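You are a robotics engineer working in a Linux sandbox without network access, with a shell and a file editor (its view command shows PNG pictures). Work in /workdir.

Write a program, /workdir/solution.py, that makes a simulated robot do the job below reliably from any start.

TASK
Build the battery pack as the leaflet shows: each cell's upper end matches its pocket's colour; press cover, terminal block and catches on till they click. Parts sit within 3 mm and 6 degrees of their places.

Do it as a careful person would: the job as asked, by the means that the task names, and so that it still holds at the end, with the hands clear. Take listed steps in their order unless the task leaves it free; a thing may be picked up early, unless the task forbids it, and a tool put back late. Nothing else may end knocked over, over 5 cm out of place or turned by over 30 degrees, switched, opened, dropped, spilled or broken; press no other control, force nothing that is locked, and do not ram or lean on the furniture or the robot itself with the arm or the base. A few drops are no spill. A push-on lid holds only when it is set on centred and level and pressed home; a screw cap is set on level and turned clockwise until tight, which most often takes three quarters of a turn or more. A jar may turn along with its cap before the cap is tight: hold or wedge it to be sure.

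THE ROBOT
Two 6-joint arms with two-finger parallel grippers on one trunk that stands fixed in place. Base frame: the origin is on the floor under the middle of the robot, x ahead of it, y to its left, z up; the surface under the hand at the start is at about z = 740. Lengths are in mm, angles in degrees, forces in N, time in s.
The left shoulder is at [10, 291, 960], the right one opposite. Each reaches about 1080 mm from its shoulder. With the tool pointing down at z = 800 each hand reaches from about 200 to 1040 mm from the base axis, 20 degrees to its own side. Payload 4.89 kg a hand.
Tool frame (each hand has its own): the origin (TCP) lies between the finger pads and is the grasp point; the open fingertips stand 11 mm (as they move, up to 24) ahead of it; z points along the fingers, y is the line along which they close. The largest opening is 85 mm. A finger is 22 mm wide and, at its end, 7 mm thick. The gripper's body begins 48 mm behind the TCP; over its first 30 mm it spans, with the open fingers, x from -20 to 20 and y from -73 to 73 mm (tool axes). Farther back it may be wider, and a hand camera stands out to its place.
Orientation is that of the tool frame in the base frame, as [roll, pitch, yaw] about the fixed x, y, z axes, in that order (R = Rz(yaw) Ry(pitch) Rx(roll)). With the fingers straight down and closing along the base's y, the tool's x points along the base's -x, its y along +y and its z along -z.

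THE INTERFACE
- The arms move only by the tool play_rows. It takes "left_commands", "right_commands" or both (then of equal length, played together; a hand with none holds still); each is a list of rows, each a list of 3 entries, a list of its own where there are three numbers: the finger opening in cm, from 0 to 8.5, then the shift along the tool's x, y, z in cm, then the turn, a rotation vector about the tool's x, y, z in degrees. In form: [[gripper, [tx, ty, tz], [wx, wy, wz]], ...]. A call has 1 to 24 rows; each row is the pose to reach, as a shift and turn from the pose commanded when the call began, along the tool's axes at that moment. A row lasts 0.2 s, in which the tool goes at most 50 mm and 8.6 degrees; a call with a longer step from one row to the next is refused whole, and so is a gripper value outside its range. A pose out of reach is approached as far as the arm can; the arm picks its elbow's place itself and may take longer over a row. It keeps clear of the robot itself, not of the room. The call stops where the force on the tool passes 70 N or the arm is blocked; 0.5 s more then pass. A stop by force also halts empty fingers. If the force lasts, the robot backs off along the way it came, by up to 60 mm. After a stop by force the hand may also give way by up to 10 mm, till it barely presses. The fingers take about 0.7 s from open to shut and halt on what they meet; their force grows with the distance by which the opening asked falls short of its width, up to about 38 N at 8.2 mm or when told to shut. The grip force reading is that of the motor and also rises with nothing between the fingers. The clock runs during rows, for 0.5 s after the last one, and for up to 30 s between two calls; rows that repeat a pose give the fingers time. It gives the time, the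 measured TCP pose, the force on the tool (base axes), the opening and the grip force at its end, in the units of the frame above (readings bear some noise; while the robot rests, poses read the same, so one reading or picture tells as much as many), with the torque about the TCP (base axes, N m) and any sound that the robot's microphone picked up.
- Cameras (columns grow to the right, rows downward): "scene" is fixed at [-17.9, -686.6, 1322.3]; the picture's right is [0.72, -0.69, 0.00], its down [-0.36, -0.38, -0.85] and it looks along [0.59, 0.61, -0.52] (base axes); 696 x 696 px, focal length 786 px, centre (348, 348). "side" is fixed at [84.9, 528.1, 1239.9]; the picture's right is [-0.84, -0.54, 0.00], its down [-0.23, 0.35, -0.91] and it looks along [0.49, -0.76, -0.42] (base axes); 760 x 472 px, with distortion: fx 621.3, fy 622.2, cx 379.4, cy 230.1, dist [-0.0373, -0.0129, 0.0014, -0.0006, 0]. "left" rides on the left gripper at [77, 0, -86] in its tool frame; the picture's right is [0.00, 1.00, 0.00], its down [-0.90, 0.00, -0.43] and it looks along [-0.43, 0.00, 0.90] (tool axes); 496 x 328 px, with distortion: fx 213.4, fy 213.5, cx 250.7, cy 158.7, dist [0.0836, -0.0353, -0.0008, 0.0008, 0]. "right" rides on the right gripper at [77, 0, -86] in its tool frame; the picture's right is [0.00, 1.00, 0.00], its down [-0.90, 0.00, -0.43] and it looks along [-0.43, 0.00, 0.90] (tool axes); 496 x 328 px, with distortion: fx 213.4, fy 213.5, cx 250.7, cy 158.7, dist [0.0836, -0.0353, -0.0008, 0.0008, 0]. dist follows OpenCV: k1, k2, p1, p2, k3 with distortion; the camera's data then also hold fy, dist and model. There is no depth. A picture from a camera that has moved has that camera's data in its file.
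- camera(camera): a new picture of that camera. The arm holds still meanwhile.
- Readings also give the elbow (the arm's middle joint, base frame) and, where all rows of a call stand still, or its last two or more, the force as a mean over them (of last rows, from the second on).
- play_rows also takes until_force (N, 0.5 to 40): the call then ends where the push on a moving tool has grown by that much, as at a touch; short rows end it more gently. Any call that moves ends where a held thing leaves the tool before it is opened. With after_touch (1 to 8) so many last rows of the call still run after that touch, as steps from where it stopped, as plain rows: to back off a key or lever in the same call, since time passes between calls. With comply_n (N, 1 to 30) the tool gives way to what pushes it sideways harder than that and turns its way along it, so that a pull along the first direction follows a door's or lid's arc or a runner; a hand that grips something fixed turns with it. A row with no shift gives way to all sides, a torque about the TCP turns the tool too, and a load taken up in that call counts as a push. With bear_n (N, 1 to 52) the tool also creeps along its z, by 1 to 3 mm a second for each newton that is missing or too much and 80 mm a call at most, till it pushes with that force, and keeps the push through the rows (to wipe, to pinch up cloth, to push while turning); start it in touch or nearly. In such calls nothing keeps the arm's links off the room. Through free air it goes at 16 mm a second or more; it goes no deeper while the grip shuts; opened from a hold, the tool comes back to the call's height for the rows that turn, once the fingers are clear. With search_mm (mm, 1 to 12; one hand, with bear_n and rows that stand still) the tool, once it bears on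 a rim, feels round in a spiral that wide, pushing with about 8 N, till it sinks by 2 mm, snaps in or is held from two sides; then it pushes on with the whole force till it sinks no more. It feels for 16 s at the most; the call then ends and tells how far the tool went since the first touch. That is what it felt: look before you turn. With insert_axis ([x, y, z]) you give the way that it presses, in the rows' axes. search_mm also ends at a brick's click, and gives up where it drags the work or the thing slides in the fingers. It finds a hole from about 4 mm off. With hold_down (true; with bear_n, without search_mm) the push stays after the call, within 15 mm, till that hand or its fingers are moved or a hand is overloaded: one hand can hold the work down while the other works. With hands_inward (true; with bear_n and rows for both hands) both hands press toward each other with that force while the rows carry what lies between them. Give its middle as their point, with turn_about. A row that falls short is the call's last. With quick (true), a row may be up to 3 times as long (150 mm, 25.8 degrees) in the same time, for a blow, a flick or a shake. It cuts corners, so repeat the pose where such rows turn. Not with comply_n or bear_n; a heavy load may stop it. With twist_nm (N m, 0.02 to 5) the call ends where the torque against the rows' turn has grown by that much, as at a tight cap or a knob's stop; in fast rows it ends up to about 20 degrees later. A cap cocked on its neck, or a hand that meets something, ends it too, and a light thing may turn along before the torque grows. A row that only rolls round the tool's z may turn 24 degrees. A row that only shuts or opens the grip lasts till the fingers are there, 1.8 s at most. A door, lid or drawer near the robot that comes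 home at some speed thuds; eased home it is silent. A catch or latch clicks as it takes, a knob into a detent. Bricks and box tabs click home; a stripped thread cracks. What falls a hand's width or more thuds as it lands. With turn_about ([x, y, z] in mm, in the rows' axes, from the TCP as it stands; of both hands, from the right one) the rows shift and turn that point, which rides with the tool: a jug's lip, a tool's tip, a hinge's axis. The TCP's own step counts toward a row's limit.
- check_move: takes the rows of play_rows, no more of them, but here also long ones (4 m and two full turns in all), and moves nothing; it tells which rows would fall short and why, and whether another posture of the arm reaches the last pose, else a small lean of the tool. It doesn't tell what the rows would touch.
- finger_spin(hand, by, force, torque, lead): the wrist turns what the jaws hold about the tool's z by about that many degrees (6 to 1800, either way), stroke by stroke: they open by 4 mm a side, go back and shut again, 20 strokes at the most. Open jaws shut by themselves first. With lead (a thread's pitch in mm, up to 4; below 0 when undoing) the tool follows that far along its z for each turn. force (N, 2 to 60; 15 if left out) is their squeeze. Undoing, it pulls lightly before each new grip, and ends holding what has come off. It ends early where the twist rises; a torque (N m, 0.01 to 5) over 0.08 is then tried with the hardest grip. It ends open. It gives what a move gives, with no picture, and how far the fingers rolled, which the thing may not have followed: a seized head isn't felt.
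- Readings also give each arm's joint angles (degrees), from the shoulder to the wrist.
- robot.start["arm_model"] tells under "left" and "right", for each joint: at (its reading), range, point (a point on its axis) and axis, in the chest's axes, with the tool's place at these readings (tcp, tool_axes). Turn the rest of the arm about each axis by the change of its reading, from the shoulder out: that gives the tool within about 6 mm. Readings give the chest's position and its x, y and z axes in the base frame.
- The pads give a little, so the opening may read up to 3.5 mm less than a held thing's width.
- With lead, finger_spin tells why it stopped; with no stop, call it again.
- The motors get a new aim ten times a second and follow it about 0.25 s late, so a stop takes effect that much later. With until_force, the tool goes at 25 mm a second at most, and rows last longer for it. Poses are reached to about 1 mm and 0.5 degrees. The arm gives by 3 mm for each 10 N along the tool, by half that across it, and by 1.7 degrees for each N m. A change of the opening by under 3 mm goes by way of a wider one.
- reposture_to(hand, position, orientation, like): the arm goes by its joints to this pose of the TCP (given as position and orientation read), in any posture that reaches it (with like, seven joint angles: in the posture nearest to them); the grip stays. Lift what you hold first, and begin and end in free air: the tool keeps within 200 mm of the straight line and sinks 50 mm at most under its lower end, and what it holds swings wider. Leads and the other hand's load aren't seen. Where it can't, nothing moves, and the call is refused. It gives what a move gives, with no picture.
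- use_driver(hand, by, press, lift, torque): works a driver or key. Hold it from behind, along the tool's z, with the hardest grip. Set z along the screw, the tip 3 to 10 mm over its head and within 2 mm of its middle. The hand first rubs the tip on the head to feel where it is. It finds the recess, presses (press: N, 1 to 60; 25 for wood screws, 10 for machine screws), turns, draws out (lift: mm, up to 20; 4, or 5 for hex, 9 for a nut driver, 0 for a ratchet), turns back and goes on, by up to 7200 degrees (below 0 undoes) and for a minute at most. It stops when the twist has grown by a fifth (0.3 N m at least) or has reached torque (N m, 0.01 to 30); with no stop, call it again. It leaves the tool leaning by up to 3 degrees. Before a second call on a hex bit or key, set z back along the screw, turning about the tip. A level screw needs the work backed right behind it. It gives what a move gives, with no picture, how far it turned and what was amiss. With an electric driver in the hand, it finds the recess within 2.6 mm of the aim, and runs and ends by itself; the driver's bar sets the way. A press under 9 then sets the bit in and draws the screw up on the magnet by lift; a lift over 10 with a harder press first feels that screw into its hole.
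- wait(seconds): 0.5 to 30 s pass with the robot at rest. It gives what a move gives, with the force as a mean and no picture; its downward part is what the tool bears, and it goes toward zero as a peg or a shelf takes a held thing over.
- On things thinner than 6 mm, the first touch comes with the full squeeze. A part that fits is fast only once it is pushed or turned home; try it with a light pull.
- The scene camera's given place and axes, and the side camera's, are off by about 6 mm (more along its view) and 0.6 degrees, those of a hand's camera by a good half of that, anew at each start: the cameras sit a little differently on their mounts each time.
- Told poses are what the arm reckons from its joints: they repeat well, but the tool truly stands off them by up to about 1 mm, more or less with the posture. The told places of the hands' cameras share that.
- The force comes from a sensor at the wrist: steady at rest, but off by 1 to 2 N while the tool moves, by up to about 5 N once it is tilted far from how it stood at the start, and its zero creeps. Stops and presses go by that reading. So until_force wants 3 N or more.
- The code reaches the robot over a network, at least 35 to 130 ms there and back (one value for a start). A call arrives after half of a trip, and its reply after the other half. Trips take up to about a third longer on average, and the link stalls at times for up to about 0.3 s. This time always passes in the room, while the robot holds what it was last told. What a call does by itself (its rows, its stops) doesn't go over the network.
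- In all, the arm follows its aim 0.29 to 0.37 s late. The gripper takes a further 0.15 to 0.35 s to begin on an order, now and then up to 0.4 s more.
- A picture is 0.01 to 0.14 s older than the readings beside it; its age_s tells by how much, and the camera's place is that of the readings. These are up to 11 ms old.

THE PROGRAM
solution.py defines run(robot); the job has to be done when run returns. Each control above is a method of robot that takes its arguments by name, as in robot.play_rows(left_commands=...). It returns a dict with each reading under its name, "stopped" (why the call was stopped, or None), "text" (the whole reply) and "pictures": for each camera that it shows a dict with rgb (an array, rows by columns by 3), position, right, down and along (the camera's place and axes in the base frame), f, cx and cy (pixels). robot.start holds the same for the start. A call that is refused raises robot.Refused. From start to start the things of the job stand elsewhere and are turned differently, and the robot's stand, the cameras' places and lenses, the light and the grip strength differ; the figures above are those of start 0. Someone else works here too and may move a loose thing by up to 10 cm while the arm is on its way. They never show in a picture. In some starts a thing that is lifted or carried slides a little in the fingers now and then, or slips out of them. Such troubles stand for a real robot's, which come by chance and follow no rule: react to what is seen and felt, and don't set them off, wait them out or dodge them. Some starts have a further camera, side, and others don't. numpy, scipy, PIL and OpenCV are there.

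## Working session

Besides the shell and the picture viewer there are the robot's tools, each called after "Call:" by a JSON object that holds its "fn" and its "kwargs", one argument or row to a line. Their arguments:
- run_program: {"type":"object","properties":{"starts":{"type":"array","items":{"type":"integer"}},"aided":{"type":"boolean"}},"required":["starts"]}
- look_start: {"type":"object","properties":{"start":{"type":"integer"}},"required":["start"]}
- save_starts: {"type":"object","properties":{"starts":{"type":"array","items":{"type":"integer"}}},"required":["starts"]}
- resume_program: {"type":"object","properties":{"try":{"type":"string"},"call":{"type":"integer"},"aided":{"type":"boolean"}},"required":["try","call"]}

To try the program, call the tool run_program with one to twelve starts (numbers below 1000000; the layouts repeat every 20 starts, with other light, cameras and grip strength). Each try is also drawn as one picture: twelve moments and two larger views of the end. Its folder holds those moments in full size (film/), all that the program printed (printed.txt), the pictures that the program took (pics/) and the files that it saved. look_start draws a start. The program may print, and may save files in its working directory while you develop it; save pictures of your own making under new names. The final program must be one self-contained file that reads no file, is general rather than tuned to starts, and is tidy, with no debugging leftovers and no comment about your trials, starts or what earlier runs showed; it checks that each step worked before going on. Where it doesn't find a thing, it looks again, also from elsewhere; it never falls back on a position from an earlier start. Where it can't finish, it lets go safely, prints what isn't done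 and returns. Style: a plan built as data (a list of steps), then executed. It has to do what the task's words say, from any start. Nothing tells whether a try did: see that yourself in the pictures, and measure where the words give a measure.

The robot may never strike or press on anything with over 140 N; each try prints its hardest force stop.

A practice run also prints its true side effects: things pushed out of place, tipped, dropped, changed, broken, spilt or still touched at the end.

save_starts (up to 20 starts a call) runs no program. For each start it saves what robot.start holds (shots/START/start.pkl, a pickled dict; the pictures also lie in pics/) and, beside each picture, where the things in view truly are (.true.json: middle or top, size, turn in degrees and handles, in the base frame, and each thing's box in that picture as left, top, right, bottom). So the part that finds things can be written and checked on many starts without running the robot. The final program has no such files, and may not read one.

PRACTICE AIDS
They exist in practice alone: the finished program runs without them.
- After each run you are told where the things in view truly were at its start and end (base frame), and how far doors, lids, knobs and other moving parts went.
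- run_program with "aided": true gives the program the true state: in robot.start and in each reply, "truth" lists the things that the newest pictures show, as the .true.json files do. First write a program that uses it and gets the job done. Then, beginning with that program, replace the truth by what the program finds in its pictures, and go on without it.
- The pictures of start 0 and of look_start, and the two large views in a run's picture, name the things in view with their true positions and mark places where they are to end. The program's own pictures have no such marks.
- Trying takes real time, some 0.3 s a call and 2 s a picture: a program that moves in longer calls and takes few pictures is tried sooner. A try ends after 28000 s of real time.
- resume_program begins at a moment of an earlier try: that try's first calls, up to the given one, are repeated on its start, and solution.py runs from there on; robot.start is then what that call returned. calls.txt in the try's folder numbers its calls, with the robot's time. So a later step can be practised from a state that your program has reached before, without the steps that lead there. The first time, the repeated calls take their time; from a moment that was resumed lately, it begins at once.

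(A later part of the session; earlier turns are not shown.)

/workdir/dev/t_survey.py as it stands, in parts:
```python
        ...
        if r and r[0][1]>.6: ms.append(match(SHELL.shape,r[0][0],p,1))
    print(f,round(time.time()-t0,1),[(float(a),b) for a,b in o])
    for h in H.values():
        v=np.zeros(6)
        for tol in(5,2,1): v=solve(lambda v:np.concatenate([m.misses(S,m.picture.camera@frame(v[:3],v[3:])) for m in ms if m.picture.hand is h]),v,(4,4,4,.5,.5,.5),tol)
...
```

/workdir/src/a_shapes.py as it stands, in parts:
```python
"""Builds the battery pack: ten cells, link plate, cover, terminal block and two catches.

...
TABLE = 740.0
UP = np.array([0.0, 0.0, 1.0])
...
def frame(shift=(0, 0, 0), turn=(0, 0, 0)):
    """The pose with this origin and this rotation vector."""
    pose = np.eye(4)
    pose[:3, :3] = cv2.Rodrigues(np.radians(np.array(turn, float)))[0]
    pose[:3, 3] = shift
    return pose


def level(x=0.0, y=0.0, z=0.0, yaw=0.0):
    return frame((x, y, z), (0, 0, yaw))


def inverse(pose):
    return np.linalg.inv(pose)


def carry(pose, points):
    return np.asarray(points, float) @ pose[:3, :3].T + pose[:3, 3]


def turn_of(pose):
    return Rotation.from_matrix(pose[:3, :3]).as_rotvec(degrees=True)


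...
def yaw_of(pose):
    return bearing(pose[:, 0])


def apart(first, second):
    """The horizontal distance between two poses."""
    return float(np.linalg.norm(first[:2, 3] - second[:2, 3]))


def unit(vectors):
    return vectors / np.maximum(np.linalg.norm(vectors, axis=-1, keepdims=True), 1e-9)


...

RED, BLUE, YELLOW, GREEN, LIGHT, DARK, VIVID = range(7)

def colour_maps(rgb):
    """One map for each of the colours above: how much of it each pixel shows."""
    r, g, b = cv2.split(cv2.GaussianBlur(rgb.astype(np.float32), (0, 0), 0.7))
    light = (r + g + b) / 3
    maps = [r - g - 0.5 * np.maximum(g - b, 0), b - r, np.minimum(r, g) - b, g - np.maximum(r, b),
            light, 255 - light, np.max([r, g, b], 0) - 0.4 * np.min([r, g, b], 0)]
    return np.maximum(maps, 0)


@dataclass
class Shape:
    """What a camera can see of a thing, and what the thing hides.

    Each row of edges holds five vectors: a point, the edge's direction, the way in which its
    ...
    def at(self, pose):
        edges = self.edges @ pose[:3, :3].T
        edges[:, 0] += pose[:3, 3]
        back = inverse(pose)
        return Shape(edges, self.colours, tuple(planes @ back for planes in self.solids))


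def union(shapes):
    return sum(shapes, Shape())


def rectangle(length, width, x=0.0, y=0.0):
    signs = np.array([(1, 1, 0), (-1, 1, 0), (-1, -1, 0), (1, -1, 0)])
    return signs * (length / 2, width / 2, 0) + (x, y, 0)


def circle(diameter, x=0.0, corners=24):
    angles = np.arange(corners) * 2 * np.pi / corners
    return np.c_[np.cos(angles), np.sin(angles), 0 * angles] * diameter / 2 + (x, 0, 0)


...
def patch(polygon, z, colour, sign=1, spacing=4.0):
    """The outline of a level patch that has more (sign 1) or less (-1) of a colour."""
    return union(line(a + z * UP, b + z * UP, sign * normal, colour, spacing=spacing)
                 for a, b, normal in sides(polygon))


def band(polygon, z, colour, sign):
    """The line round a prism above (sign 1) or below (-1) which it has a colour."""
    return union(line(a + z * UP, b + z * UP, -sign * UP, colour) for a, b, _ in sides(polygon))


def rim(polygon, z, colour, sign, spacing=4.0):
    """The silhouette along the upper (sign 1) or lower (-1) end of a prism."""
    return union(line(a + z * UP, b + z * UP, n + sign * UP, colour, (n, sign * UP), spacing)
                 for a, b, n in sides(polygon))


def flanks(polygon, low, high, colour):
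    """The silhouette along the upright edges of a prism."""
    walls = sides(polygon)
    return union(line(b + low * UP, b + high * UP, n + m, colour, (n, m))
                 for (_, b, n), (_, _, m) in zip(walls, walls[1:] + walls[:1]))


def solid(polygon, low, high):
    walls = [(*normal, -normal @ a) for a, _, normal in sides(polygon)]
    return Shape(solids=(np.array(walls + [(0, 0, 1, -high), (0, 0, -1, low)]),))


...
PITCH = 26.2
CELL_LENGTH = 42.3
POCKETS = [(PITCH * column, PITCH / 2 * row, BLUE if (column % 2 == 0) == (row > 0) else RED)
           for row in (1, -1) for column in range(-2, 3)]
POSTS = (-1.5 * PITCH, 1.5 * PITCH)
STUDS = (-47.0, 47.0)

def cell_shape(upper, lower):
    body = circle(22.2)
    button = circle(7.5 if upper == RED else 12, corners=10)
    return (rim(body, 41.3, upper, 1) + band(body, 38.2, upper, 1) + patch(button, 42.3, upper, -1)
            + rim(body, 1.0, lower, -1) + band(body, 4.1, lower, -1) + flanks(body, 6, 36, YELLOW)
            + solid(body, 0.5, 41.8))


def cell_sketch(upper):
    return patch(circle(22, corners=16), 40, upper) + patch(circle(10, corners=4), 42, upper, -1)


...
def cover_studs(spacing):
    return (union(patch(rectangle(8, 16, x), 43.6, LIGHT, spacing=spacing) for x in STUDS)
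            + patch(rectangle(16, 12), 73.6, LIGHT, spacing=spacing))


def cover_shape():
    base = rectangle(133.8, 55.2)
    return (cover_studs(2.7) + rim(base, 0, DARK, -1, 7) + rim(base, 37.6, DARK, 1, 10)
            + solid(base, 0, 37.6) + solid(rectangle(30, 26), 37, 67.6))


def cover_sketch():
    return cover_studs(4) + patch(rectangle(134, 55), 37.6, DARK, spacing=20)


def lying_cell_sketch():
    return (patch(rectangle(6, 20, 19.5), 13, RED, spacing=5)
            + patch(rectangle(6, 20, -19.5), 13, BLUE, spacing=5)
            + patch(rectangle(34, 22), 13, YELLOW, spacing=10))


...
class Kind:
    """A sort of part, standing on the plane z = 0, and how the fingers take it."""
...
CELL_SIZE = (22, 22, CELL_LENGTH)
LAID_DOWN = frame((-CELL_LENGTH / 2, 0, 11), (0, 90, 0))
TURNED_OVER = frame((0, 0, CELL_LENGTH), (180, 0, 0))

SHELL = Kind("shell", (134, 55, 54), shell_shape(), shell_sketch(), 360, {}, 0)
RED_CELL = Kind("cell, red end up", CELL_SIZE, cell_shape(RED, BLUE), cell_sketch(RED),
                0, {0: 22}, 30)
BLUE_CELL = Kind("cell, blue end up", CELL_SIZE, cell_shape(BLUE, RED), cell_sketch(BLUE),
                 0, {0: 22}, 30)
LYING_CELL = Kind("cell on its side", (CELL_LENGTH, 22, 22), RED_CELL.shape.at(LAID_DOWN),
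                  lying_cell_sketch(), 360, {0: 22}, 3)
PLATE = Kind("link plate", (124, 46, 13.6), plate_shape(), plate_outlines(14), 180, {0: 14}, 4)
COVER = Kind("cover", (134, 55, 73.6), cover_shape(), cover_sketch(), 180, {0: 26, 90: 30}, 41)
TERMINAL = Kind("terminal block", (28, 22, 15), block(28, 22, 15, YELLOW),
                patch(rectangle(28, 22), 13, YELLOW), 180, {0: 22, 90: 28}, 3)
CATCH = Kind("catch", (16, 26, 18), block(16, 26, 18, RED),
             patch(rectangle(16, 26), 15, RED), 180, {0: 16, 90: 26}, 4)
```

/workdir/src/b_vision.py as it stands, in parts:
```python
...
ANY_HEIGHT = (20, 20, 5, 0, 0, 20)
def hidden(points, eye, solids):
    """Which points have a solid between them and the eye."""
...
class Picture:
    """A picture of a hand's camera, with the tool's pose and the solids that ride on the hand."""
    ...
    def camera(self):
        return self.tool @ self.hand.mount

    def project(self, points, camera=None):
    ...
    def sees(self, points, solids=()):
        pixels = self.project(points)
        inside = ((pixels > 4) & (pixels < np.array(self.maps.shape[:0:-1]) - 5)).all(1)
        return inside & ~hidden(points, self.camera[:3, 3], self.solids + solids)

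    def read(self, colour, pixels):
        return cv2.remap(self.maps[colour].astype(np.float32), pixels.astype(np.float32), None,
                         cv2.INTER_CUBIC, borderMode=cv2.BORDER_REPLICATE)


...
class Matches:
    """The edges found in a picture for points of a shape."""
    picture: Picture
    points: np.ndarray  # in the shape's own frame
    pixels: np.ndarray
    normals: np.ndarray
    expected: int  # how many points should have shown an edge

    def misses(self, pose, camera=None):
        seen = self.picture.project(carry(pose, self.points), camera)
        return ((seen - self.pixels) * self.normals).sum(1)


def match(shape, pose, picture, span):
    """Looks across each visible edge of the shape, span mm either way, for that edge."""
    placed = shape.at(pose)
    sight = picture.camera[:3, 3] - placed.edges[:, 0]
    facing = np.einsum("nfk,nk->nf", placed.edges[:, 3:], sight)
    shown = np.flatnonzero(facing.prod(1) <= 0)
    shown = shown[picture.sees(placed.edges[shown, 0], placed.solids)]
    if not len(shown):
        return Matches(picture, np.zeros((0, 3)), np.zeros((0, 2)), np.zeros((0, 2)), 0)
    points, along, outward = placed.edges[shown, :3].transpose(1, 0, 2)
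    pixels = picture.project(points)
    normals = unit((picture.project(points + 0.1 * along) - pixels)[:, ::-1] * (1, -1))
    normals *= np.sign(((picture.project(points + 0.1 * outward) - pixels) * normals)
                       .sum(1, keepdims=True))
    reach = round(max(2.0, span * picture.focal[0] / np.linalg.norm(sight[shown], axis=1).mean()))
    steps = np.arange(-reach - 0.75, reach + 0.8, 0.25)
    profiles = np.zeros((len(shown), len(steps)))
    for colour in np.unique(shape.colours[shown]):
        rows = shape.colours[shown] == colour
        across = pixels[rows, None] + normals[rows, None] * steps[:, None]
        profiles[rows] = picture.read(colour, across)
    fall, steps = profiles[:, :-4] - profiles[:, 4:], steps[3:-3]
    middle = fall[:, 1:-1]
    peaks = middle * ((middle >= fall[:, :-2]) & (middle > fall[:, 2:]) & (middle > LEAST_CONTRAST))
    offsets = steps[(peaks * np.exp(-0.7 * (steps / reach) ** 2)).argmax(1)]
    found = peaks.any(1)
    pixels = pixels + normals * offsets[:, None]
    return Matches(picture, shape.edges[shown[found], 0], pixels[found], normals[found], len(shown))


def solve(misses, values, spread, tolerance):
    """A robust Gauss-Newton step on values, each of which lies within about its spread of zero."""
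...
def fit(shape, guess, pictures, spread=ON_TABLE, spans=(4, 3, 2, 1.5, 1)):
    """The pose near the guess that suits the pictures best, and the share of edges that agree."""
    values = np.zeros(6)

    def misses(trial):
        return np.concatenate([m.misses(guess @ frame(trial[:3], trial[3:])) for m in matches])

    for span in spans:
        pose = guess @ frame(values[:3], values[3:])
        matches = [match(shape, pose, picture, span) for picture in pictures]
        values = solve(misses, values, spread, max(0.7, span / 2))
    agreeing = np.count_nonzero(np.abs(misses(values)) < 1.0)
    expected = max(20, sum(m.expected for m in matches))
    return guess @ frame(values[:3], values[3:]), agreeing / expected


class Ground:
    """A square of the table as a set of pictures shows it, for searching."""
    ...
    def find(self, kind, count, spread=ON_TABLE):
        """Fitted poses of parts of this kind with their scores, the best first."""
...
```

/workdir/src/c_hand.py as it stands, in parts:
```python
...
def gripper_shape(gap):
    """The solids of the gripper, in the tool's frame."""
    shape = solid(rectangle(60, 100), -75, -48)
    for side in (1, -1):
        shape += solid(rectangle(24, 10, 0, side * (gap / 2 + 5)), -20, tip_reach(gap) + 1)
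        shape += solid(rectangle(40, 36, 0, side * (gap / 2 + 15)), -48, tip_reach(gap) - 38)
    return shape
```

```bash
cd /workdir; sed -i 's/        v=np.zeros(6)$/        v=np.zeros(6)\n        if not any(m.picture.hand is h for m in ms): continue/; s/\[(float(a),b) for a,b in o\]/[(float(a),b) for a,b in o if a>.45]/' dev/t_survey.py; OMP_NUM_THREADS=1 python3 dev/t_survey.py runs/004_start*/pics.pkl
```

```text
runs/004_start18/pics.pkl 3.4 [(0.78, 3), (0.67, 25), (0.87, 3), (0.53, 54)]
  cell, red  1.6s 6/6 0.46/1.7 0.39/0.6 0.38/0.9 0.27/2.0 0.25/2.6 0.23/2.5 |
  cell, blue 1.4s 4/4 0.51/0.4 0.42/1.6 0.38/0.7 0.32/0.9 |
  cell on it 1.4s 0/0 |
  link plate 1.3s 1/1 0.41/1.8 |
  cover 1.7s 0/1 |
  terminal b 0.2s 1/1 0.44/3.5 | 0.41@206,-231 0.38@205,-364
  catch 0.6s 2/2 0.63/1.9 0.54/0.8 | 0.51@211,398 0.39@300,341 0.36@344,355
runs/004_start24/pics.pkl 3.1 [(0.94, 0), (0.69, 27), (0.9, 2), (0.75, 25), (0.47, 439), (0.83, 7), (0.68, 29), (0.92, 6), (0.73, 28), (0.81, 5), (0.68, 25), (0.92, 7), (0.74, 30)]
  cell, red  1.5s 6/6 0.55/0.9 0.53/0.3 0.53/0.3 0.52/0.7 0.51/0.3 0.47/0.8 |
  cell, blue 1.4s 4/4 0.57/0.5 0.54/0.6 0.52/0.7 0.47/0.3 |
  cell on it 1.3s 0/0 |
  link plate 1.2s 1/1 0.77/0.7 | 0.56@360,-380 0.47@408,-400
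  cover 1.5s 1/1 0.89/0.5 | 0.37@259,423
  terminal b 0.2s 1/1 0.69/0.5 | 0.50@259,-428 0.32@259,-482 0.32@260,-381
  catch 0.8s 2/2 0.92/0.6 0.87/0.6 | 0.49@259,-137 0.32@549,-60
runs/004_start46/pics.pkl 3.2 [(0.81, 3), (0.71, 29), (0.8, 1), (0.64, 28), (0.9, 1), (0.53, 52), (0.9, 1), (0.73, 27), (0.48, 50), (0.86, 5), (0.71, 25), (0.61, 26), (0.46, 52)]
  cell, red  1.5s 6/6 0.53/0.9 0.49/0.6 0.47/0.2 0.47/0.9 0.46/0.5 0.40/0.4 |
  cell, blue 1.6s 4/4 0.52/0.3 0.51/1.5 0.48/0.9 0.41/1.2 |
  cell on it 1.5s 0/0 |
  link plate 1.4s 1/1 0.71/0.2 | 0.47@606,-202 0.43@606,-151
  cover 1.8s 1/1 0.75/0.6 |
  terminal b 0.2s 1/1 0.70/0.8 | 0.55@308,-282 0.54@307,-454 0.48@307,-388
  catch 1.0s 2/2 0.73/0.9 0.68/1.5 | 0.40@306,-6 0.34@308,459
runs/004_start8/pics.pkl 3.8 [(0.69, 4), (0.57, 24), (0.84, 2), (0.71, 25), (0.76, 1), (0.61, 26), (0.81, 1), (0.66, 26), (0.91, 2), (0.7, 27)]
  cell, red  1.9s 6/6 0.62/0.5 0.62/0.3 0.62/0.7 0.60/0.6 0.59/0.5 0.59/0.6 |
  cell, blue 1.8s 4/4 0.63/0.5 0.60/0.3 0.58/0.3 0.55/0.8 |
  cell on it 1.7s 0/0 |
  link plate 1.4s 1/1 0.75/0.7 | 0.55@904,-250 0.55@865,-285
  cover 1.9s 1/1 0.97/0.7 |
  terminal b 0.2s 1/1 0.47/3.3 | 0.42@1029,-115
  catch 0.8s 2/2 0.79/0.2 0.76/0.4 | 0.41@730,-90 0.40@738,-40 0.36@766,-71
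runs/004_start9/pics.pkl 3.8 [(0.92, 3), (0.74, 26), (0.88, 3), (0.73, 28), (0.86, 5), (0.52, 50), (0.87, 5), (0.71, 24), (0.81, 5), (0.69, 30), (0.47, 457), (0.91, 5), (0.72, 24)]
  cell, red  1.9s 6/6 0.61/0.5 0.61/0.6 0.59/0.3 0.57/0.6 0.57/0.7 0.55/0.4 |
  cell, blue 1.8s 4/4 0.62/0.4 0.59/0.2 0.56/0.5 0.54/1.0 |
  cell on it 1.6s 0/0 |
  link plate 1.6s 1/1 0.76/0.3 | 0.54@385,-221 0.50@401,-270
  cover 2.1s 1/1 0.81/1.2 |
  terminal b 0.2s 1/1 0.88/0.6 | 0.42@260,-401 0.35@257,-371 0.32@260,-379
  catch 1.0s 2/2 0.91/0.5 0.87/1.0 | 0.47@258,-101 0.32@453,-72 0.32@505,-70
```

```bash
cd /workdir; cat > dev/common.py <<'E'
import sys,pickle,time,glob,types
exec(''.join(open(f).read() for f in sorted(glob.glob('/workdir/src/[a-z]_*.py'))))
def TT(p,R):
    M=np.eye(4);M[:3,:3]=R;M[:3,3]=p;return M
NOM=TT([76.85,0,-86],Rotation.from_euler('xyz',[-25.49,0,90],degrees=True).as_matrix())
def draw(rgb,pic,shape,pose,half=30,size=420,centre=None):
    pl=shape.at(pose);sight=pic.camera[:3,3]-pl.edges[:,0];f=np.einsum('nfk,nk->nf',pl.edges[:,3:],sight).prod(1)<=0
    f&=pic.sees(pl.edges[:,0],pl.solids);u=pic.project(pl.edges[f,0]);m=match(shape,pose,pic,1)
    c=pic.project(pl.edges[:,0]).mean(0) if centre is None else np.array(centre);k=size/2/half
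    im=cv2.warpAffine(rgb[...,::-1],np.array([[k,0,size/2-k*c[0]],[0,k,size/2-k*c[1]]]),(size,size),flags=cv2.INTER_CUBIC)
    for p in u: cv2.circle(im,tuple(np.round((p-c)*k+size/2).astype(int)),2 if k>4 else 1,(255,0,255),-1)
    if len(m.points):
        for p in pic.project(carry(pose,m.points))[abs(m.misses(pose))<1]: cv2.circle(im,tuple(np.round((p-c)*k+size/2).astype(int)),2 if k>4 else 1,(0,255,0),-1)
    return im
def sheet(ims,n,path='/workdir/dev/b.png'):
    ims=ims+[ims[0]*0]*(-len(ims)%n);cv2.imwrite(path,np.vstack([np.hstack(ims[i:i+n]) for i in range(0,len(ims),n)]))
E
cat > dev/t_close.py <<'E'
exec(open('/workdir/dev/common.py').read())
P=pickle.load(open('runs/003_start0/pics.pkl','rb'));g=pickle.load(open('dev/g_meas.pkl','rb'))[0]
H=types.SimpleNamespace(mount=NOM@frame((-.05,1.1,-5),(.06,-.46,-.06)))
pics=[Picture(p[1],H,TT(*p[2]),gripper_shape(85)) for p in P];ims=[]
for i,k,q in((40,RED_CELL,level(600,-19,740)),(40,BLUE_CELL,level(577,32,740)),(41,RED_CELL,level(524,-44,740)),(41,BLUE_CELL,level(484,25,740)),(34,TERMINAL,level(293,-205,740,120)),(33,RED_CELL,level(300,-258,740))):
    r,s=fit(k.shape,q,[pics[i]]);print(r[:3,3].round(2),s);ims.append(draw(P[i][1]['rgb'],pics[i],k.shape,r))
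sheet(ims,3)
E
python3 dev/t_close.py
```

```text
[600.56 -19.8  740.  ] 0.6388888888888888
[578.52  32.02 740.  ] 0.6388888888888888
[524.36 -45.2  740.  ] 0.625
[484.49  24.49 740.  ] 0.4838709677419355
[ 293.   -205.24  740.  ] 0.8490566037735849
[ 300.14 -258.41  740.  ] 0.6811594202898551
```

View /workdir/dev/b.png

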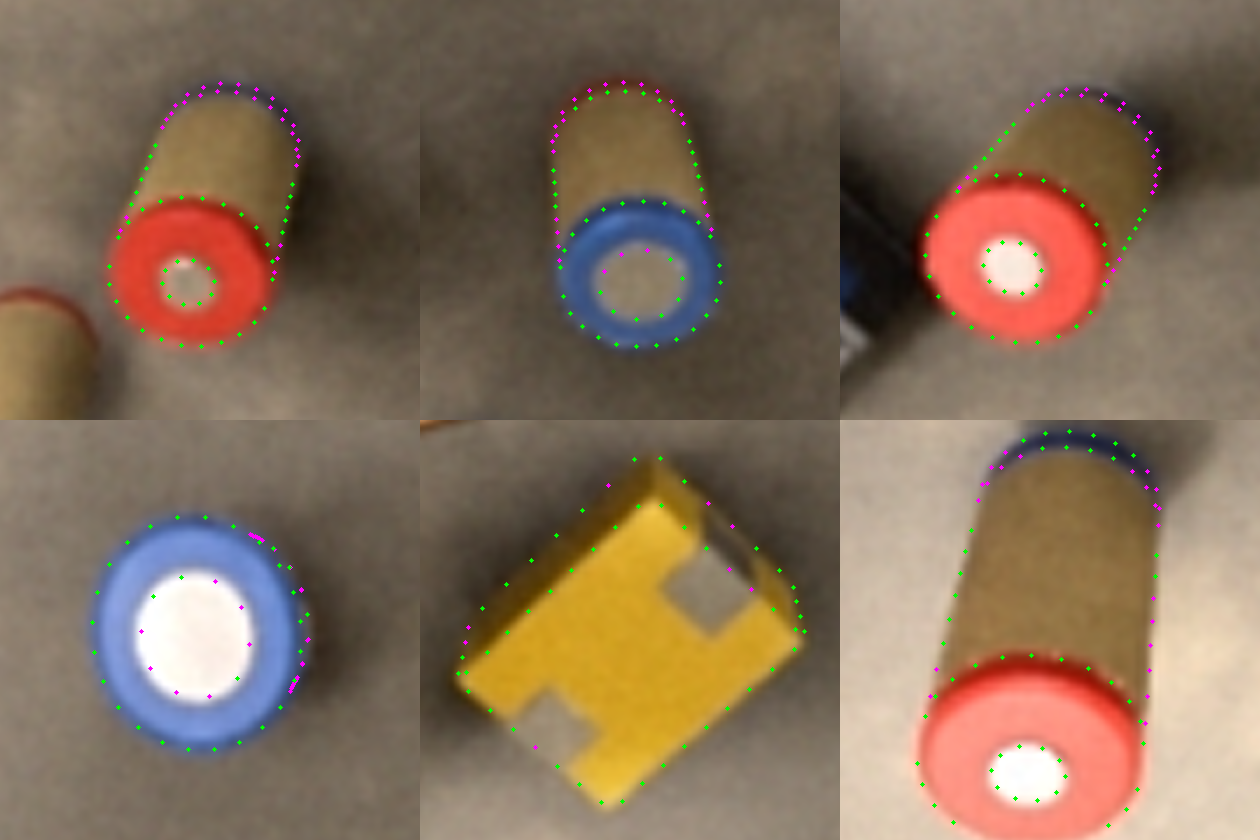

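```bash
cd /workdir; python3 - <<'E'
s=open('src/a_shapes.py').read()
s=s.replace("RED, BLUE, YELLOW, GREEN, LIGHT, DARK, VIVID = range(7)","RED, BLUE, YELLOW, GREEN, TAN, LIGHT, DARK, VIVID = range(8)")
a=s.index("    maps = [r - g");b=s.index("    return np.maximum(maps, 0)")
s=s[:a]+'''    maps = [r - g - 0.5 * np.maximum(g - b, 0),
            b - r,
            np.minimum(r, g) - b - 0.7 * np.abs(r - g),
            g - np.maximum(r, b),
            150 * (g - b) / (light + 10),
            light,
            255 - light,
            np.max([r, g, b], 0) - 0.4 * np.min([r, g, b], 0)]
'''+s[b:]
a=s.index("def cell_shape");b=s.index("def cell_sketch")
s=s[:a]+'''def cell_end(colour):
    button = circle(7.5 if colour == RED else 12.4, corners=10)
    return (rim(circle(22.2), 41.3, colour, 1) + band(circle(22.2), 38.2, colour, 1)
            + patch(button, CELL_LENGTH, colour, -1))


def cell_body():
    return flanks(circle(22), 7, 35, TAN) + solid(circle(22), 0.5, 41.8)


def cell_shape(upper):
    return cell_end(upper) + cell_body() + band(circle(22), 4.1, TAN, 1)


def lying_cell_shape():
    return (cell_end(RED) + cell_body() + cell_end(BLUE).at(TURNED_OVER)).at(LAID_DOWN)


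'''+s[b:]
t='''LAID_DOWN = frame((-CELL_LENGTH / 2, 0, 11), (0, 90, 0))
TURNED_OVER = frame((0, 0, CELL_LENGTH), (180, 0, 0))
'''
s=s.replace(t,'').replace("CELL_LENGTH = 42.3\n","CELL_LENGTH = 42.3\n"+t)
s=s.replace("cell_shape(RED, BLUE)","cell_shape(RED)").replace("cell_shape(BLUE, RED)","cell_shape(BLUE)").replace("RED_CELL.shape.at(LAID_DOWN)","lying_cell_shape()").replace("13, YELLOW, spacing=10","13, TAN, spacing=10")
open('src/a_shapes.py','w').write(s)
s=open('src/b_vision.py').read()
s=s.replace("    expected: int  # how many points should have shown an edge","    strong: np.ndarray  # which of them are edges that always show well\n    expected: int  # how many such edges should have shown")
s=s.replace("        return Matches(picture, np.zeros((0, 3)), np.zeros((0, 2)), np.zeros((0, 2)), 0)","        return Matches(picture, np.zeros((0, 3)), np.zeros((0, 2)), np.zeros((0, 2)), shown > 0, 0)")
s=s.replace("    return Matches(picture, shape.edges[shown[found], 0], pixels[found], normals[found], len(shown))","    strong = shape.colours[shown] != TAN\n    return Matches(picture, shape.edges[shown[found], 0], pixels[found], normals[found],\n                   strong[found], strong.sum())")
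s=s.replace("    agreeing = np.count_nonzero(np.abs(misses(values)) < 1.0)","    agreeing = np.concatenate([m.strong for m in matches])[np.abs(misses(values)) < 1.0].sum()")
open('src/b_vision.py','w').write(s)
E
cat > src/c_hand.py <<'E'


# ---------------------------------------------------------------- hands

DOWN = frame(turn=(0, 180, 0))  # fingers down, camera on the robot's side
ROW_SHIFT, ROW_TURN, ROWS_A_CALL = 40.0, 8.0, 20
WRIST = (0, 0, -242)  # in the tool's frame
REACH = (310, 885)  # of the wrist from the arm's first axis, with ease


class Setback(Exception):
    """Something did not work as meant; the step may be tried again."""


def tip_reach(gap):
    """How far the fingertips stand ahead of the TCP at this opening."""
    return float(np.interp(gap, (0, 25, 40, 55, 70, 85), (24.3, 24.2, 23, 20.3, 16.3, 11)))


def gripper_shape(gap):
    """The solids of the gripper, in the tool's frame."""
    shape = solid(rectangle(60, 100), -75, -48)
    for side in (1, -1):
        shape += solid(rectangle(24, 10, 0, side * (gap / 2 + 5)), -20, tip_reach(gap) + 1)
        shape += solid(rectangle(40, 36, 0, side * (gap / 2 + 15)), -48, tip_reach(gap) - 38)
    return shape


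def raised(pose, by):
    return level(z=by) @ pose


def attitude(tool):
    """The tool's lean from straight down (about x and y) and its yaw."""
    axis = np.cross(-UP, tool[:3, 2])
    lean = unit(axis) * np.degrees(np.arctan2(np.linalg.norm(axis), -tool[2, 2]))
    return np.array([*lean[:2], yaw_of(frame(turn=-lean) @ tool @ DOWN)])


def path(start, end, pace):
    """Tool poses, one for each row; the yaw never passes through a half turn."""
    first, last = attitude(start), attitude(end)
    shift = end[:3, 3] - start[:3, 3]
    turn = np.linalg.norm((last - first)[:2]) + abs(last[2] - first[2])
    count = int(max(np.linalg.norm(shift) / pace, turn / ROW_TURN)) + 1
    for share in np.arange(1, count + 1) / count:
        lean_x, lean_y, yaw = first + (last - first) * share
        yield frame(start[:3, 3] + shift * share, (lean_x, lean_y, 0)) @ level(yaw=yaw) @ DOWN


@dataclass(eq=False)
class Part:
    kind: Kind
    pose: np.ndarray  # in the base frame; in the tool's frame while it is held


class Hand:
    """One arm with its gripper and camera. Both hands share the newest readings."""

    def __init__(self, robot, side, readings):
        self.robot, self.side, self.readings = robot, side, readings
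        self.base = np.array(robot.start["arm_model"][side]["point"][0][:2])
        self.outward = np.sign(self.base[1])
        self.opening = 85.0
        self.load = None
        told = robot.start["pictures"][side]
        camera = frame(told["position"])
        axes = np.array([told["right"], told["down"], told["along"]]).T
        camera[:3, :3] = Rotation.from_matrix(axes).as_matrix()
        self.mount = inverse(self.pose) @ camera

    @property
    def pose(self):
        turn = Rotation.from_euler("xyz", self.readings[self.side + "_orientation"], degrees=True)
        return frame(self.readings[self.side + "_position"], turn.as_rotvec(degrees=True))

    @property
    def gap(self):
        return self.readings[self.side + "_finger_gap"]

    def stretch(self, tool):
        return float(np.linalg.norm(carry(tool, WRIST)[:2] - self.base))

    def strain(self, tool):
        """How awkward a pose is for this arm: up to 1 within easy reach, far more beyond it."""
        off_middle = abs(self.stretch(tool) - np.mean(REACH)) / (np.ptp(REACH) / 2)
        return off_middle ** 2 + (10 * off_middle if off_middle > 1 else 0)

    def play(self, steps, **options):
        """Plays poses given relative to the tool. Tells whether the call ran to its end."""
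        rows = [[self.opening / 10, (step[:3, 3] / 10).tolist(), turn_of(step).tolist()]
                for step in steps]
        self.readings.update(self.robot.play_rows(**{self.side + "_commands": rows}, **options))
        return not self.readings["stopped"]

    def move(self, *waypoints, pace=ROW_SHIFT, rest=0):
        """Goes through free air by way of these tool poses."""
        stops = (self.pose, *waypoints)
        poses = [pose for a, b in zip(stops, waypoints) for pose in (*path(a, b, pace), b)]
        poses = poses[:-1] + [waypoints[-1]] * rest
        for first in range(0, len(poses), ROWS_A_CALL):
            back = inverse(poses[first - 1] if first else stops[0])
            if not self.play([back @ pose for pose in poses[first:first + ROWS_A_CALL]]):
                raise Setback(f"the {self.side} arm was stopped on its way")
        miss = inverse(self.pose) @ waypoints[-1]
        if np.linalg.norm(miss[:3, 3]) > 8 or np.linalg.norm(turn_of(miss)) > 3:
            raise Setback(f"the {self.side} arm fell short of a pose")

    def feel(self, tool, force, pace=4.0):
        """Goes slowly toward a pose. Tells whether something was touched on the way."""
        back = inverse(self.pose)
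        pace = max(pace, np.linalg.norm((back @ tool)[:3, 3]) / ROWS_A_CALL)
        steps = [back @ pose for pose in path(self.pose, tool, pace)]
        return not self.play(steps, until_force=force)

    def steer(self, tool, tolerance):
        """Comes down the last bit onto a pose, until the tool is that close to it sideways."""
        for height in (3.0, 2.0, 1.5, 1.0, 0.5, 0.0):
            self.move(tool @ level(z=-height), rest=1)
            if np.linalg.norm((inverse(tool) @ self.pose)[:2, 3]) < tolerance:
                break

    def set_fingers(self, opening):
        self.opening = opening
        self.play([np.eye(4)] * 3)

    def look(self, with_load=True):
        shape = gripper_shape(self.gap)
        if self.load and with_load:
            shape += self.load.kind.shape.at(self.load.pose)
        data = self.robot.camera(camera=self.side)["pictures"][self.side]
        return Picture(data, self, self.pose, shape)
E
cat > src/d_job.py <<'E'


# ---------------------------------------------------------------- the plan

@dataclass(eq=False)
class Step:
    """One part of the leaflet's sequence. Poses and heights are in the shell's frame."""
    name: str
    kind: Kind
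    place: np.ndarray
    entry: float  # how far over its place the part first meets the pack
    tolerance: float  # how closely it has to be lined up there
    adds: Shape  # to the look of the pack
    twist: float = 0.0  # of the fingers round a cell, to keep them off the posts
    let_go: float = 0.0  # how far over its place it is left to slide home
    clicks: bool = False


FLOOR, CELL_TOPS, SHELL_RIM = 2.5, 45.0, 28.0


def cell_step(number, x, y, colour):
    kind = RED_CELL if colour == RED else BLUE_CELL
    post = min(POSTS, key=lambda post: abs(post - x))
    twist = -15 * np.sign((post - x) * y) if x else 0
    return Step(f"cell {number}", kind, level(x, y, FLOOR), SHELL_RIM - FLOOR, 0.6,
                solid(circle(25, corners=8), 20, CELL_LENGTH), twist, 0 if y > 0 else 14.5)


def click_step(name, kind, x, z, entry, adds):
    return Step(name, kind, level(x, 0, SHELL_RIM + z), entry, 0.4, adds, clicks=True)


PLAN = [
    *(cell_step(number, *pocket) for number, pocket in enumerate(POCKETS, 1)),
    Step("link plate", PLATE, level(z=CELL_TOPS), 9, 0.35, Shape(solids=PLATE.shape.solids)),
    click_step("cover", COVER, 0, 0, 20, cover_top()),
    click_step("terminal block", TERMINAL, 0, 67.6, 6, TERMINAL.shape),
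    click_step("first catch", CATCH, STUDS[0], 37.6, 6, CATCH.shape),
    click_step("second catch", CATCH, STUDS[1], 37.6, 6, CATCH.shape),
]


# ---------------------------------------------------------------- the job

LOOSE_KINDS = {RED_CELL: 14, BLUE_CELL: 14, LYING_CELL: 4, PLATE: 3, COVER: 4, TERMINAL: 4, CATCH: 12}
SURVEY_SPOTS = [(330, 300), (330, 60), (540, 60), (750, 60), (750, 300), (540, 300)]
SURVEY_HEIGHT = 1045.0
SURE = 0.6  # the share of a shape's edges that has to agree with the pictures
MAX_YAW = 100.0
FINGER_ROOM = 12.0  # how much wider than a part the fingers open to take it
ATTEMPTS = 8


def grip_pose(kind, yaw, lean=0.0):
    """The tool's pose in the frame of a part that it holds."""
    pad = level(z=kind.tip_height + 6, yaw=yaw) @ frame(turn=(0, -lean, 0))
    return pad @ level(z=tip_reach(20) - 6) @ DOWN


def footprint_distance(points, part):
    """The horizontal distance of points from a part."""
    local = np.abs(carry(inverse(part.pose), points)[:, :2])
    if not part.kind.period:
        return np.linalg.norm(local, axis=1) - part.kind.size[0] / 2
    return np.linalg.norm(np.maximum(local - np.array(part.kind.size[:2]) / 2, 0), axis=1)


class Job:
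    def __init__(self, robot):
        self.readings = dict(robot.start)
        self.hands = [Hand(robot, side, self.readings) for side in ("left", "right")]
        self.active = None
        self.pack = None
        self.loose = []
        self.done = []

    # -- moving about

    def other(self, hand):
        return self.hands[hand is self.hands[0]]

    def park(self, hand):
        hand.move(self.aloft(hand, hand.pose), level(540, 520 * hand.outward, 1130) @ DOWN)
        self.active = None

    def use(self, hand):
        """Gets the other hand out of this one's way."""
        if self.active is self.other(hand):
            self.park(self.active)
        self.active = hand

    def safe_height(self, hand):
        """The TCP's height at which the fingers and their load pass over all things."""
        tallest = max([78] + [step.place[2, 3] + step.kind.size[2] for step in self.done])
        below = max(tip_reach(0), hand.load.pose[2, 3]) if hand.load else tip_reach(0)
        return TABLE + tallest + 12 + below

    def aloft(self, hand, tool):
        return raised(tool, max(0, self.safe_height(hand) - tool[2, 3]))

    def travel(self, hand, tool):
        """Brings the hand to rest over a pose, at a safe height."""
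        self.use(hand)
        hand.move(self.aloft(hand, hand.pose), self.aloft(hand, tool), rest=2)

    # -- finding things

    def pack_kind(self):
        """The pack as it looks now."""
        shape = SHELL.shape + union(step.adds.at(step.place) for step in self.done)
        sketch = SHELL.sketch + union(step.kind.sketch.at(step.place) for step in self.done)
        shown = ~hidden(sketch.edges[:, 0] + 3 * UP, 1e4 * UP, shape.solids)
        return Kind("pack", SHELL.size, shape, Shape(sketch.edges[shown], sketch.colours[shown]),
                    360, {}, 0)

    def survey(self):
        """Pictures of the whole work place, from high above it."""
        pictures = []
        for hand in sorted(self.hands, key=lambda hand: hand is not self.active):
            hand.opening = hand.opening if hand.load else 85.0
            for x, y in SURVEY_SPOTS:
                self.travel(hand, level(x, y * hand.outward, SURVEY_HEIGHT) @ DOWN)
                pictures.append(hand.look())
        return pictures

    def find_pack(self, pictures):
        kind = self.pack_kind()
        found = [item for picture in pictures
                 for item in Ground([picture], picture.tool[:2, 3], 300).find(kind, 3, ANY_HEIGHT)]
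        found = [(pose, score) for pose, score in found if score > SURE]
        if not found:
            raise Setback("the shell is not in sight")

        def support(pose):
            return sum(score ** 4 for other, score in found
                       if apart(pose, other) < 13 and pose[:, 0] @ other[:, 0] > 0.9)

        best = max((pose for pose, _ in found), key=support)
        self.pack = raised(best, TABLE - best[2, 3])

    def calibrate(self, hand):
        """Finds how the camera really sits on the hand, from views of the shell from all round."""
        matches = []
        for yaw, back, height in ((-75, 0, 880), (0, 0, 855), (0, 30, 960), (75, 0, 880)):
            tool = level(*self.pack[:2, 3], height, yaw) @ level(-back) @ DOWN
            excess = hand.stretch(tool) - np.clip(hand.stretch(tool), REACH[0] + 30, REACH[1] - 30)
            tool[:2, 3] -= excess * unit(tool[:2, 3] - hand.base)
            self.travel(hand, tool)
            picture = hand.look()
            found = Ground([picture], self.pack[:2, 3], 110).find(SHELL, 3, ANY_HEIGHT)
            if not found or found[0][1] < SURE or apart(found[0][0], self.pack) > 16:
                raise Setback("the shell is no longer where it was seen")
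            matches.append(match(SHELL.shape, found[0][0], picture, 1))

        def misses(trial):
            mount, pack = frame(trial[:3], trial[3:6]), self.pack @ level(*trial[6:])
            return np.concatenate([m.misses(pack, m.picture.camera @ mount) for m in matches])

        values = np.zeros(10)
        for tolerance in (20, 5, 2, 1, 0.7):
            values = solve(misses, values, (4, 4, 4, 0.5, 0.5, 0.5, 20, 20, 0, 20), tolerance)
        if np.median(np.abs(misses(values))) > 0.6:
            raise Setback("the views of the shell do not agree")
        hand.mount = hand.mount @ frame(values[:3], values[3:6])
        self.pack = self.pack @ level(*values[6:])

    def find_parts(self, pictures):
        ground = Ground(pictures, (580, 0), 500)
        found = [(score, Part(kind, pose)) for kind, count in LOOSE_KINDS.items()
                 for pose, score in ground.find(kind, count) if score > 0.55]
        things = [Part(SHELL, self.pack)]
        for _, part in sorted(found, key=lambda item: -item[0]):
            if all(footprint_distance([part.pose[:3, 3]], thing)[0] > 5 for thing in things):
                things.append(part)
        self.loose = things[1:]

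    def prepare(self):
        for hand in self.hands:
            hand.move(raised(hand.pose, max(0, SURVEY_HEIGHT - hand.pose[2, 3])))
        self.active = self.hands[0]
        self.park(self.hands[1])
        pictures = self.survey()
        self.find_pack(pictures)
        for hand in (self.active, self.other(self.active)):
            self.calibrate(hand)
        self.find_parts(pictures)

    # -- taking a part

    def placing_pose(self, step, held):
        """The tool's pose that sets a part, held like this, in its place."""
        if not step.kind.period:
            held = held @ level(yaw=attitude(inverse(held))[2] - step.twist)
        tools = [self.pack @ step.place @ level(yaw=yaw) @ inverse(held) for yaw in (0, 180)]
        return min(tools, key=lambda tool: abs(attitude(tool)[2]))

    def crowding(self, part, tool, width):
        """How close the open fingers come to other things: 0 with room to spare."""
        outer = (width + FINGER_ROOM) / 2
        points = carry(tool, [(x, side * (outer + y), 20) for x, y, side
                              in product((-12, 0, 12), (0, 8, 16), (1, -1))])
        things = [Part(SHELL, self.pack)] + [thing for thing in self.loose if thing is not part]
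        room = np.min([footprint_distance(points, thing) for thing in things], 0)
        return float((np.maximum(0, 1 - room / 14) ** 2).sum()) * 2

    def grips(self, part, hands, step):
        """The ways to take a part: cost, hand, the tool's pose on the part, the part's width."""
        kind = part.kind
        yaws = [(yaw + turn, width) for yaw, width in kind.grips.items()
                for turn in range(0, 360, 180 if kind.period else 10)]
        for (yaw, width), lean in product(yaws, (0, 10, 20)):
            grip = grip_pose(kind, yaw, lean)
            tool = part.pose @ grip
            turned = abs(attitude(tool)[2]) / MAX_YAW
            if turned <= 1:
                cost = self.crowding(part, tool, width) + 0.3 * turned + lean / 4
                target = self.placing_pose(step, inverse(grip_pose(kind, yaw)))
                for hand in hands:
                    effort = hand.strain(tool) + hand.strain(target) * (len(hands) > 1)
                    yield cost + effort + 0.3 * (hand is not self.active), hand, grip, width

    def pick(self, kind, hands, step):
        """Takes the handiest part of a kind off the table. Returns the hand that holds it."""
        options = [(*way, part) for part in self.loose if part.kind is kind
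                   for way in self.grips(part, hands, step)]
        if not options:
            raise Setback(f"no {kind.name} is in sight")
        _, hand, grip, width, part = min(options, key=lambda option: option[0])
        hand.opening = width + FINGER_ROOM
        self.travel(hand, part.pose @ grip @ level(-12))
        pose, score = fit(kind.shape, part.pose, [hand.look()])
        if score < SURE or apart(pose, part.pose) > 6:
            raise Setback(f"the {kind.name} is no longer where it was seen")
        part.pose = pose if kind.period else level(*pose[:3, 3], yaw_of(part.pose))
        tool = part.pose @ grip
        hand.move(self.aloft(hand, tool))
        if hand.feel(raised(tool, 15), 7) or hand.feel(tool, 7):
            raise Setback(f"the fingers met something beside the {kind.name}")
        self.close_on(hand, part, grip, width)
        self.loose.remove(part)
        hand.move(raised(hand.pose, 10), pace=5)
        return hand

    def close_on(self, hand, part, grip, width):
        """Shuts the fingers, which centre and square the part between them."""
        offset = (inverse(hand.pose) @ part.pose @ grip)[:3, 3]
        hand.set_fingers(0.0)
        if not width - 4.5 < hand.gap < width + 2:
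            hand.set_fingers(width + FINGER_ROOM)
            raise Setback(f"the fingers missed the {part.kind.name}")
        hand.load = Part(part.kind, frame(offset * (1, 0, 1)) @ inverse(grip))

    def release(self, hand, room):
        hand.set_fingers(hand.gap + room)
        hand.load = None

    def hand_over(self, giver, kind, in_tool):
        """Passes a cell to the other hand, which takes it by its free end."""
        taker = self.other(giver)
        giving = level(380, 0, 1080, -40 * giver.outward) @ frame(turn=(0, -55, 0)) @ DOWN
        cell = giving @ level(z=-CELL_LENGTH / 2)
        grip = grip_pose(kind, 0)
        self.travel(giver, cell @ inverse(in_tool))
        taker.opening = 22 + FINGER_ROOM
        taker.move(level(440, 260 * taker.outward, 1080) @ DOWN,
                   level(0, 60 * taker.outward) @ cell @ grip @ level(z=-50),
                   cell @ grip @ level(z=-50), rest=2)
        expected = giver.pose @ in_tool
        shape = kind.shape + gripper_shape(giver.gap).at(inverse(in_tool))
        pose, score = fit(shape, expected, [taker.look()], (5, 5, 0.3, 0, 0, 0), (6, 4, 2, 1.5, 1))
        print('handover', score, (inverse(expected) @ pose)[:3, 3].round(2))
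        taker.steer(pose @ grip @ level(z=-18), 0.6)
        if score < SURE or taker.feel(pose @ grip, 7):
            raise Setback("the cell was not in the hand as expected")
        self.close_on(taker, Part(kind, pose), grip, 22)
        self.release(giver, FINGER_ROOM)
        giver.move(giver.pose @ level(z=-40))
        self.park(giver)
        self.active = taker
        taker.move(level(420, 100 * taker.outward, 1000) @ DOWN)
        return taker

    def fetch(self, step):
        """Gets the step's part into a hand, the right way up."""
        kind = step.kind
        if kind.period or any(part.kind is kind for part in self.loose):
            return self.pick(kind, self.hands, step)
        target = self.placing_pose(step, inverse(grip_pose(kind, 0)))
        giver = max(self.hands, key=lambda hand: hand.strain(target))
        self.pick(RED_CELL if kind is BLUE_CELL else BLUE_CELL, [giver], step)
        in_tool = giver.load.pose @ TURNED_OVER
        return self.hand_over(giver, kind, in_tool @ level(yaw=-yaw_of(in_tool)))

    # -- fitting a part

    def viewpoint(self, hand, tool, shape):
        """A pose near this one from which the hand's camera sees much of a shape."""
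        carried = gripper_shape(hand.gap)
        if hand.load:
            carried += hand.load.kind.shape.at(hand.load.pose)

        def worth(view):
            solids = shape.solids + carried.at(view).solids
            seen = ~hidden(shape.edges[:, 0], (view @ hand.mount)[:3, 3], solids)
            return seen.sum() * (1 - apart(view, tool) / 200 - (view[0, 3] - tool[0, 3]) / 600)

        offsets = product((0, -30, -60), (0, -45, 45, -90, 90))
        return max((self.aloft(hand, tool @ level(x, y)) for x, y in offsets), key=worth)

    def install(self, hand, step):
        pack = self.pack_kind()
        load = hand.load
        tool = self.placing_pose(step, load.pose)
        self.travel(hand, self.viewpoint(hand, tool, pack.shape.at(self.pack)))
        picture = hand.look(with_load=False)
        held, score = fit(load.kind.shape, hand.pose @ load.pose, [picture], (2, 2, 0, 0, 0, 1 if load.kind.period else 0), (3, 2, 1.5, 1))
        print('held', round(score, 2), (inverse(hand.pose) @ held - load.pose)[:3, 3].round(2), 'gap', hand.gap)
        load.pose = inverse(hand.pose) @ held
        picture.solids += load.kind.shape.at(held).solids
        pose, score = fit(pack.shape, self.pack, [picture])
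        print('pack', round(score, 2), (pose - self.pack)[:3, 3].round(2), round(yaw_of(pose), 2))
        if score < SURE:
            raise Setback("the pack is no longer where it was seen")
        self.pack = pose
        tool = self.placing_pose(step, load.pose)
        hand.move(self.aloft(hand, tool))
        if hand.feel(raised(tool, step.entry + 9), 6):
            raise Setback(f"the {step.name} met something over the pack")
        hand.steer(raised(tool, step.entry + 2), step.tolerance)
        print('steered', (hand.pose - tool)[:3, 3].round(2))
        touched = hand.feel(raised(tool, step.let_go or -3), 4, pace=2)
        print('down', touched, (hand.pose - tool)[:3, 3].round(2), self.readings[hand.side + '_ft_force'])
        if step.clicks:
            hand.play([np.eye(4)] * 8, bear_n=25)
            print('pressed', (hand.pose - tool)[:3, 3].round(2), self.readings[hand.side + '_ft_force'])
        self.release(hand, 7)
        hand.move(raised(hand.pose, 30), pace=15)
        self.travel(hand, hand.pose @ level(-20))
        place = self.pack @ step.place
        around = Shape(solids=pack.shape.at(inverse(step.place)).solids)
        pose, score = fit(step.kind.shape + around, place, [hand.look()], spans=(3, 2, 1.5, 1))
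        print('check', round(score, 2), (inverse(place) @ pose)[:3, 3].round(2))

    def perform(self, step):
        print('==', step.name)
        self.install(self.fetch(step), step)
        self.done.append(step)


def run(robot):
    job = Job(robot)
    job.prepare()
    for step in PLAN:
        job.perform(step)
    job.park(job.active)
E
python3 - <<'E'
s=open('/workdir/src/a_shapes.py').read()
a=s.index("def cover_shape");b=s.index("def cover_sketch")
s=s[:a]+'''def cover_top():
    base = rectangle(133.8, 55.2)
    return (cover_studs(2.7) + rim(base, 37.6, DARK, 1, 10) + solid(base, 0, 37.6)
            + solid(rectangle(30, 26), 37, 67.6))


def cover_shape():
    return cover_top() + rim(rectangle(133.8, 55.2), 0, DARK, -1, 7)


'''+s[b:]
open('/workdir/src/a_shapes.py','w').write(s)
E
cat > dev/tail.py <<'E'


import pickle as _pk, traceback as _tb, time as _tm
_run = run
_LOG = []
_KNOWN = ('time', 'left_', 'right_', 'chest', 'left joints', 'right joints')
class _Spy:
    def __init__(s, r): s.r = r; s.n = 0; s.start = r.start; s.Refused = r.Refused; s.truth = None
    def __getattr__(s, name):
        def call(**kw):
            o = getattr(s.r, name)(**kw); s.n += 1
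            s.truth = o.get('truth')
            if name != 'camera':
                x = [l for l in o['text'].split('\n') if not l.startswith(_KNOWN) and 'as much as was asked' not in l]
                if x: print(f'   [{s.n}]', ' | '.join(x)[:400])
            return o
        return call
_pi = Picture.__init__
def _init(self, data, hand, tool, load):
    _pi(self, data, hand, tool, load)
    d = {k: v for k, v in data.items() if k != 'rgb'}
    _LOG.append(dict(n=hand.robot.n, side=hand.side, data=d, tool=tool, gap=hand.gap, mount=hand.mount, truth=hand.robot.truth,
                     load=hand.load and (hand.load.kind.name, hand.load.pose), pack=_J[0].pack, done=[PLAN.index(s) for s in _J[0].done], by=_tb.extract_stack()[-3].name))
Picture.__init__ = _init
_J = []
_ji = Job.__init__
def _jinit(self, robot): _J.append(self); _ji(self, robot)
Job.__init__ = _jinit
_fp = Job.find_parts
def _fpp(self, *a, **k):
    _fp(self, *a, **k); print('parts', [(p.kind.name[:9], round(p.pose[0, 3]), round(p.pose[1, 3])) for p in self.loose])
Job.find_parts = _fpp
import builtins as _b
_S = []
def print(*a): _b.print(f'{_S[0].n:4d}', *a)
def run(robot):
    _S.append(_Spy(robot)); t = _tm.process_time()
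    try: _run(_S[0])
    except Exception: _b.print(_tb.format_exc()[-900:])
    _pk.dump(_LOG, open('log.pkl', 'wb')); print('cpu', round(_tm.process_time() - t))
E
cat > build.sh <<'E'
#!/bin/sh
cd /workdir; cat src/[a-z]_*.py > solution.py; [ "$1" = dev ] && cat dev/tail.py >> solution.py; python3 -c "import solution"
E
chmod +x build.sh; ./build.sh dev; OMP_NUM_THREADS=1 python3 dev/t_survey.py runs/004_start{8,46}/pics.pkl | cut -c1-150
```

```text
runs/004_start8/pics.pkl 3.0 [(0.69, 4), (0.57, 24), (0.84, 2), (0.71, 25), (0.76, 1), (0.61, 26), (0.81, 1), (0.66, 26), (0.91, 2), (0.7, 27)]
  cell, red  1.3s 6/6 0.98/0.8 0.96/0.5 0.95/0.6 0.95/0.7 0.95/0.2 0.91/0.7 | 0.43@1005,-64 0.40@1005,-149
  cell, blue 1.2s 4/4 0.96/0.3 0.90/0.3 0.90/0.6 0.84/0.5 |
  cell on it 1.3s 0/0 |
  link plate 1.1s 1/1 0.75/0.7 | 0.55@904,-250 0.55@865,-285
  cover 1.5s 1/1 0.97/0.7 |
  terminal b 0.5s 1/1 0.45/3.4 | 0.42@1029,-115
  catch 0.7s 2/2 0.79/0.2 0.76/0.4 | 0.41@730,-90 0.40@738,-40 0.36@766,-71
runs/004_start46/pics.pkl 3.1 [(0.81, 3), (0.71, 29), (0.8, 1), (0.64, 28), (0.9, 1), (0.53, 52), (0.9, 1), (0.73, 27), (0.48, 50), (0.86, 5), (0.71, 
  cell, red  1.3s 6/6 0.94/1.2 0.86/0.8 0.86/1.2 0.85/0.2 0.80/0.2 0.79/0.2 | 0.38@795,-123 0.36@1007,144 0.35@795,-209
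  cell, blue 1.2s 4/4 0.90/0.2 0.84/0.6 0.84/1.1 0.77/1.1 |
  cell on it 1.4s 0/0 |
  link plate 1.2s 1/1 0.71/0.2 | 0.47@606,-202 0.43@606,-151
  cover 1.6s 1/1 0.75/0.6 |
  terminal b 0.5s 1/1 0.70/0.9 | 0.47@308,-403 0.46@309,-283 0.41@308,-456
  catch 0.8s 2/2 0.73/0.9 0.68/1.5 | 0.40@306,-6 0.34@308,459
```

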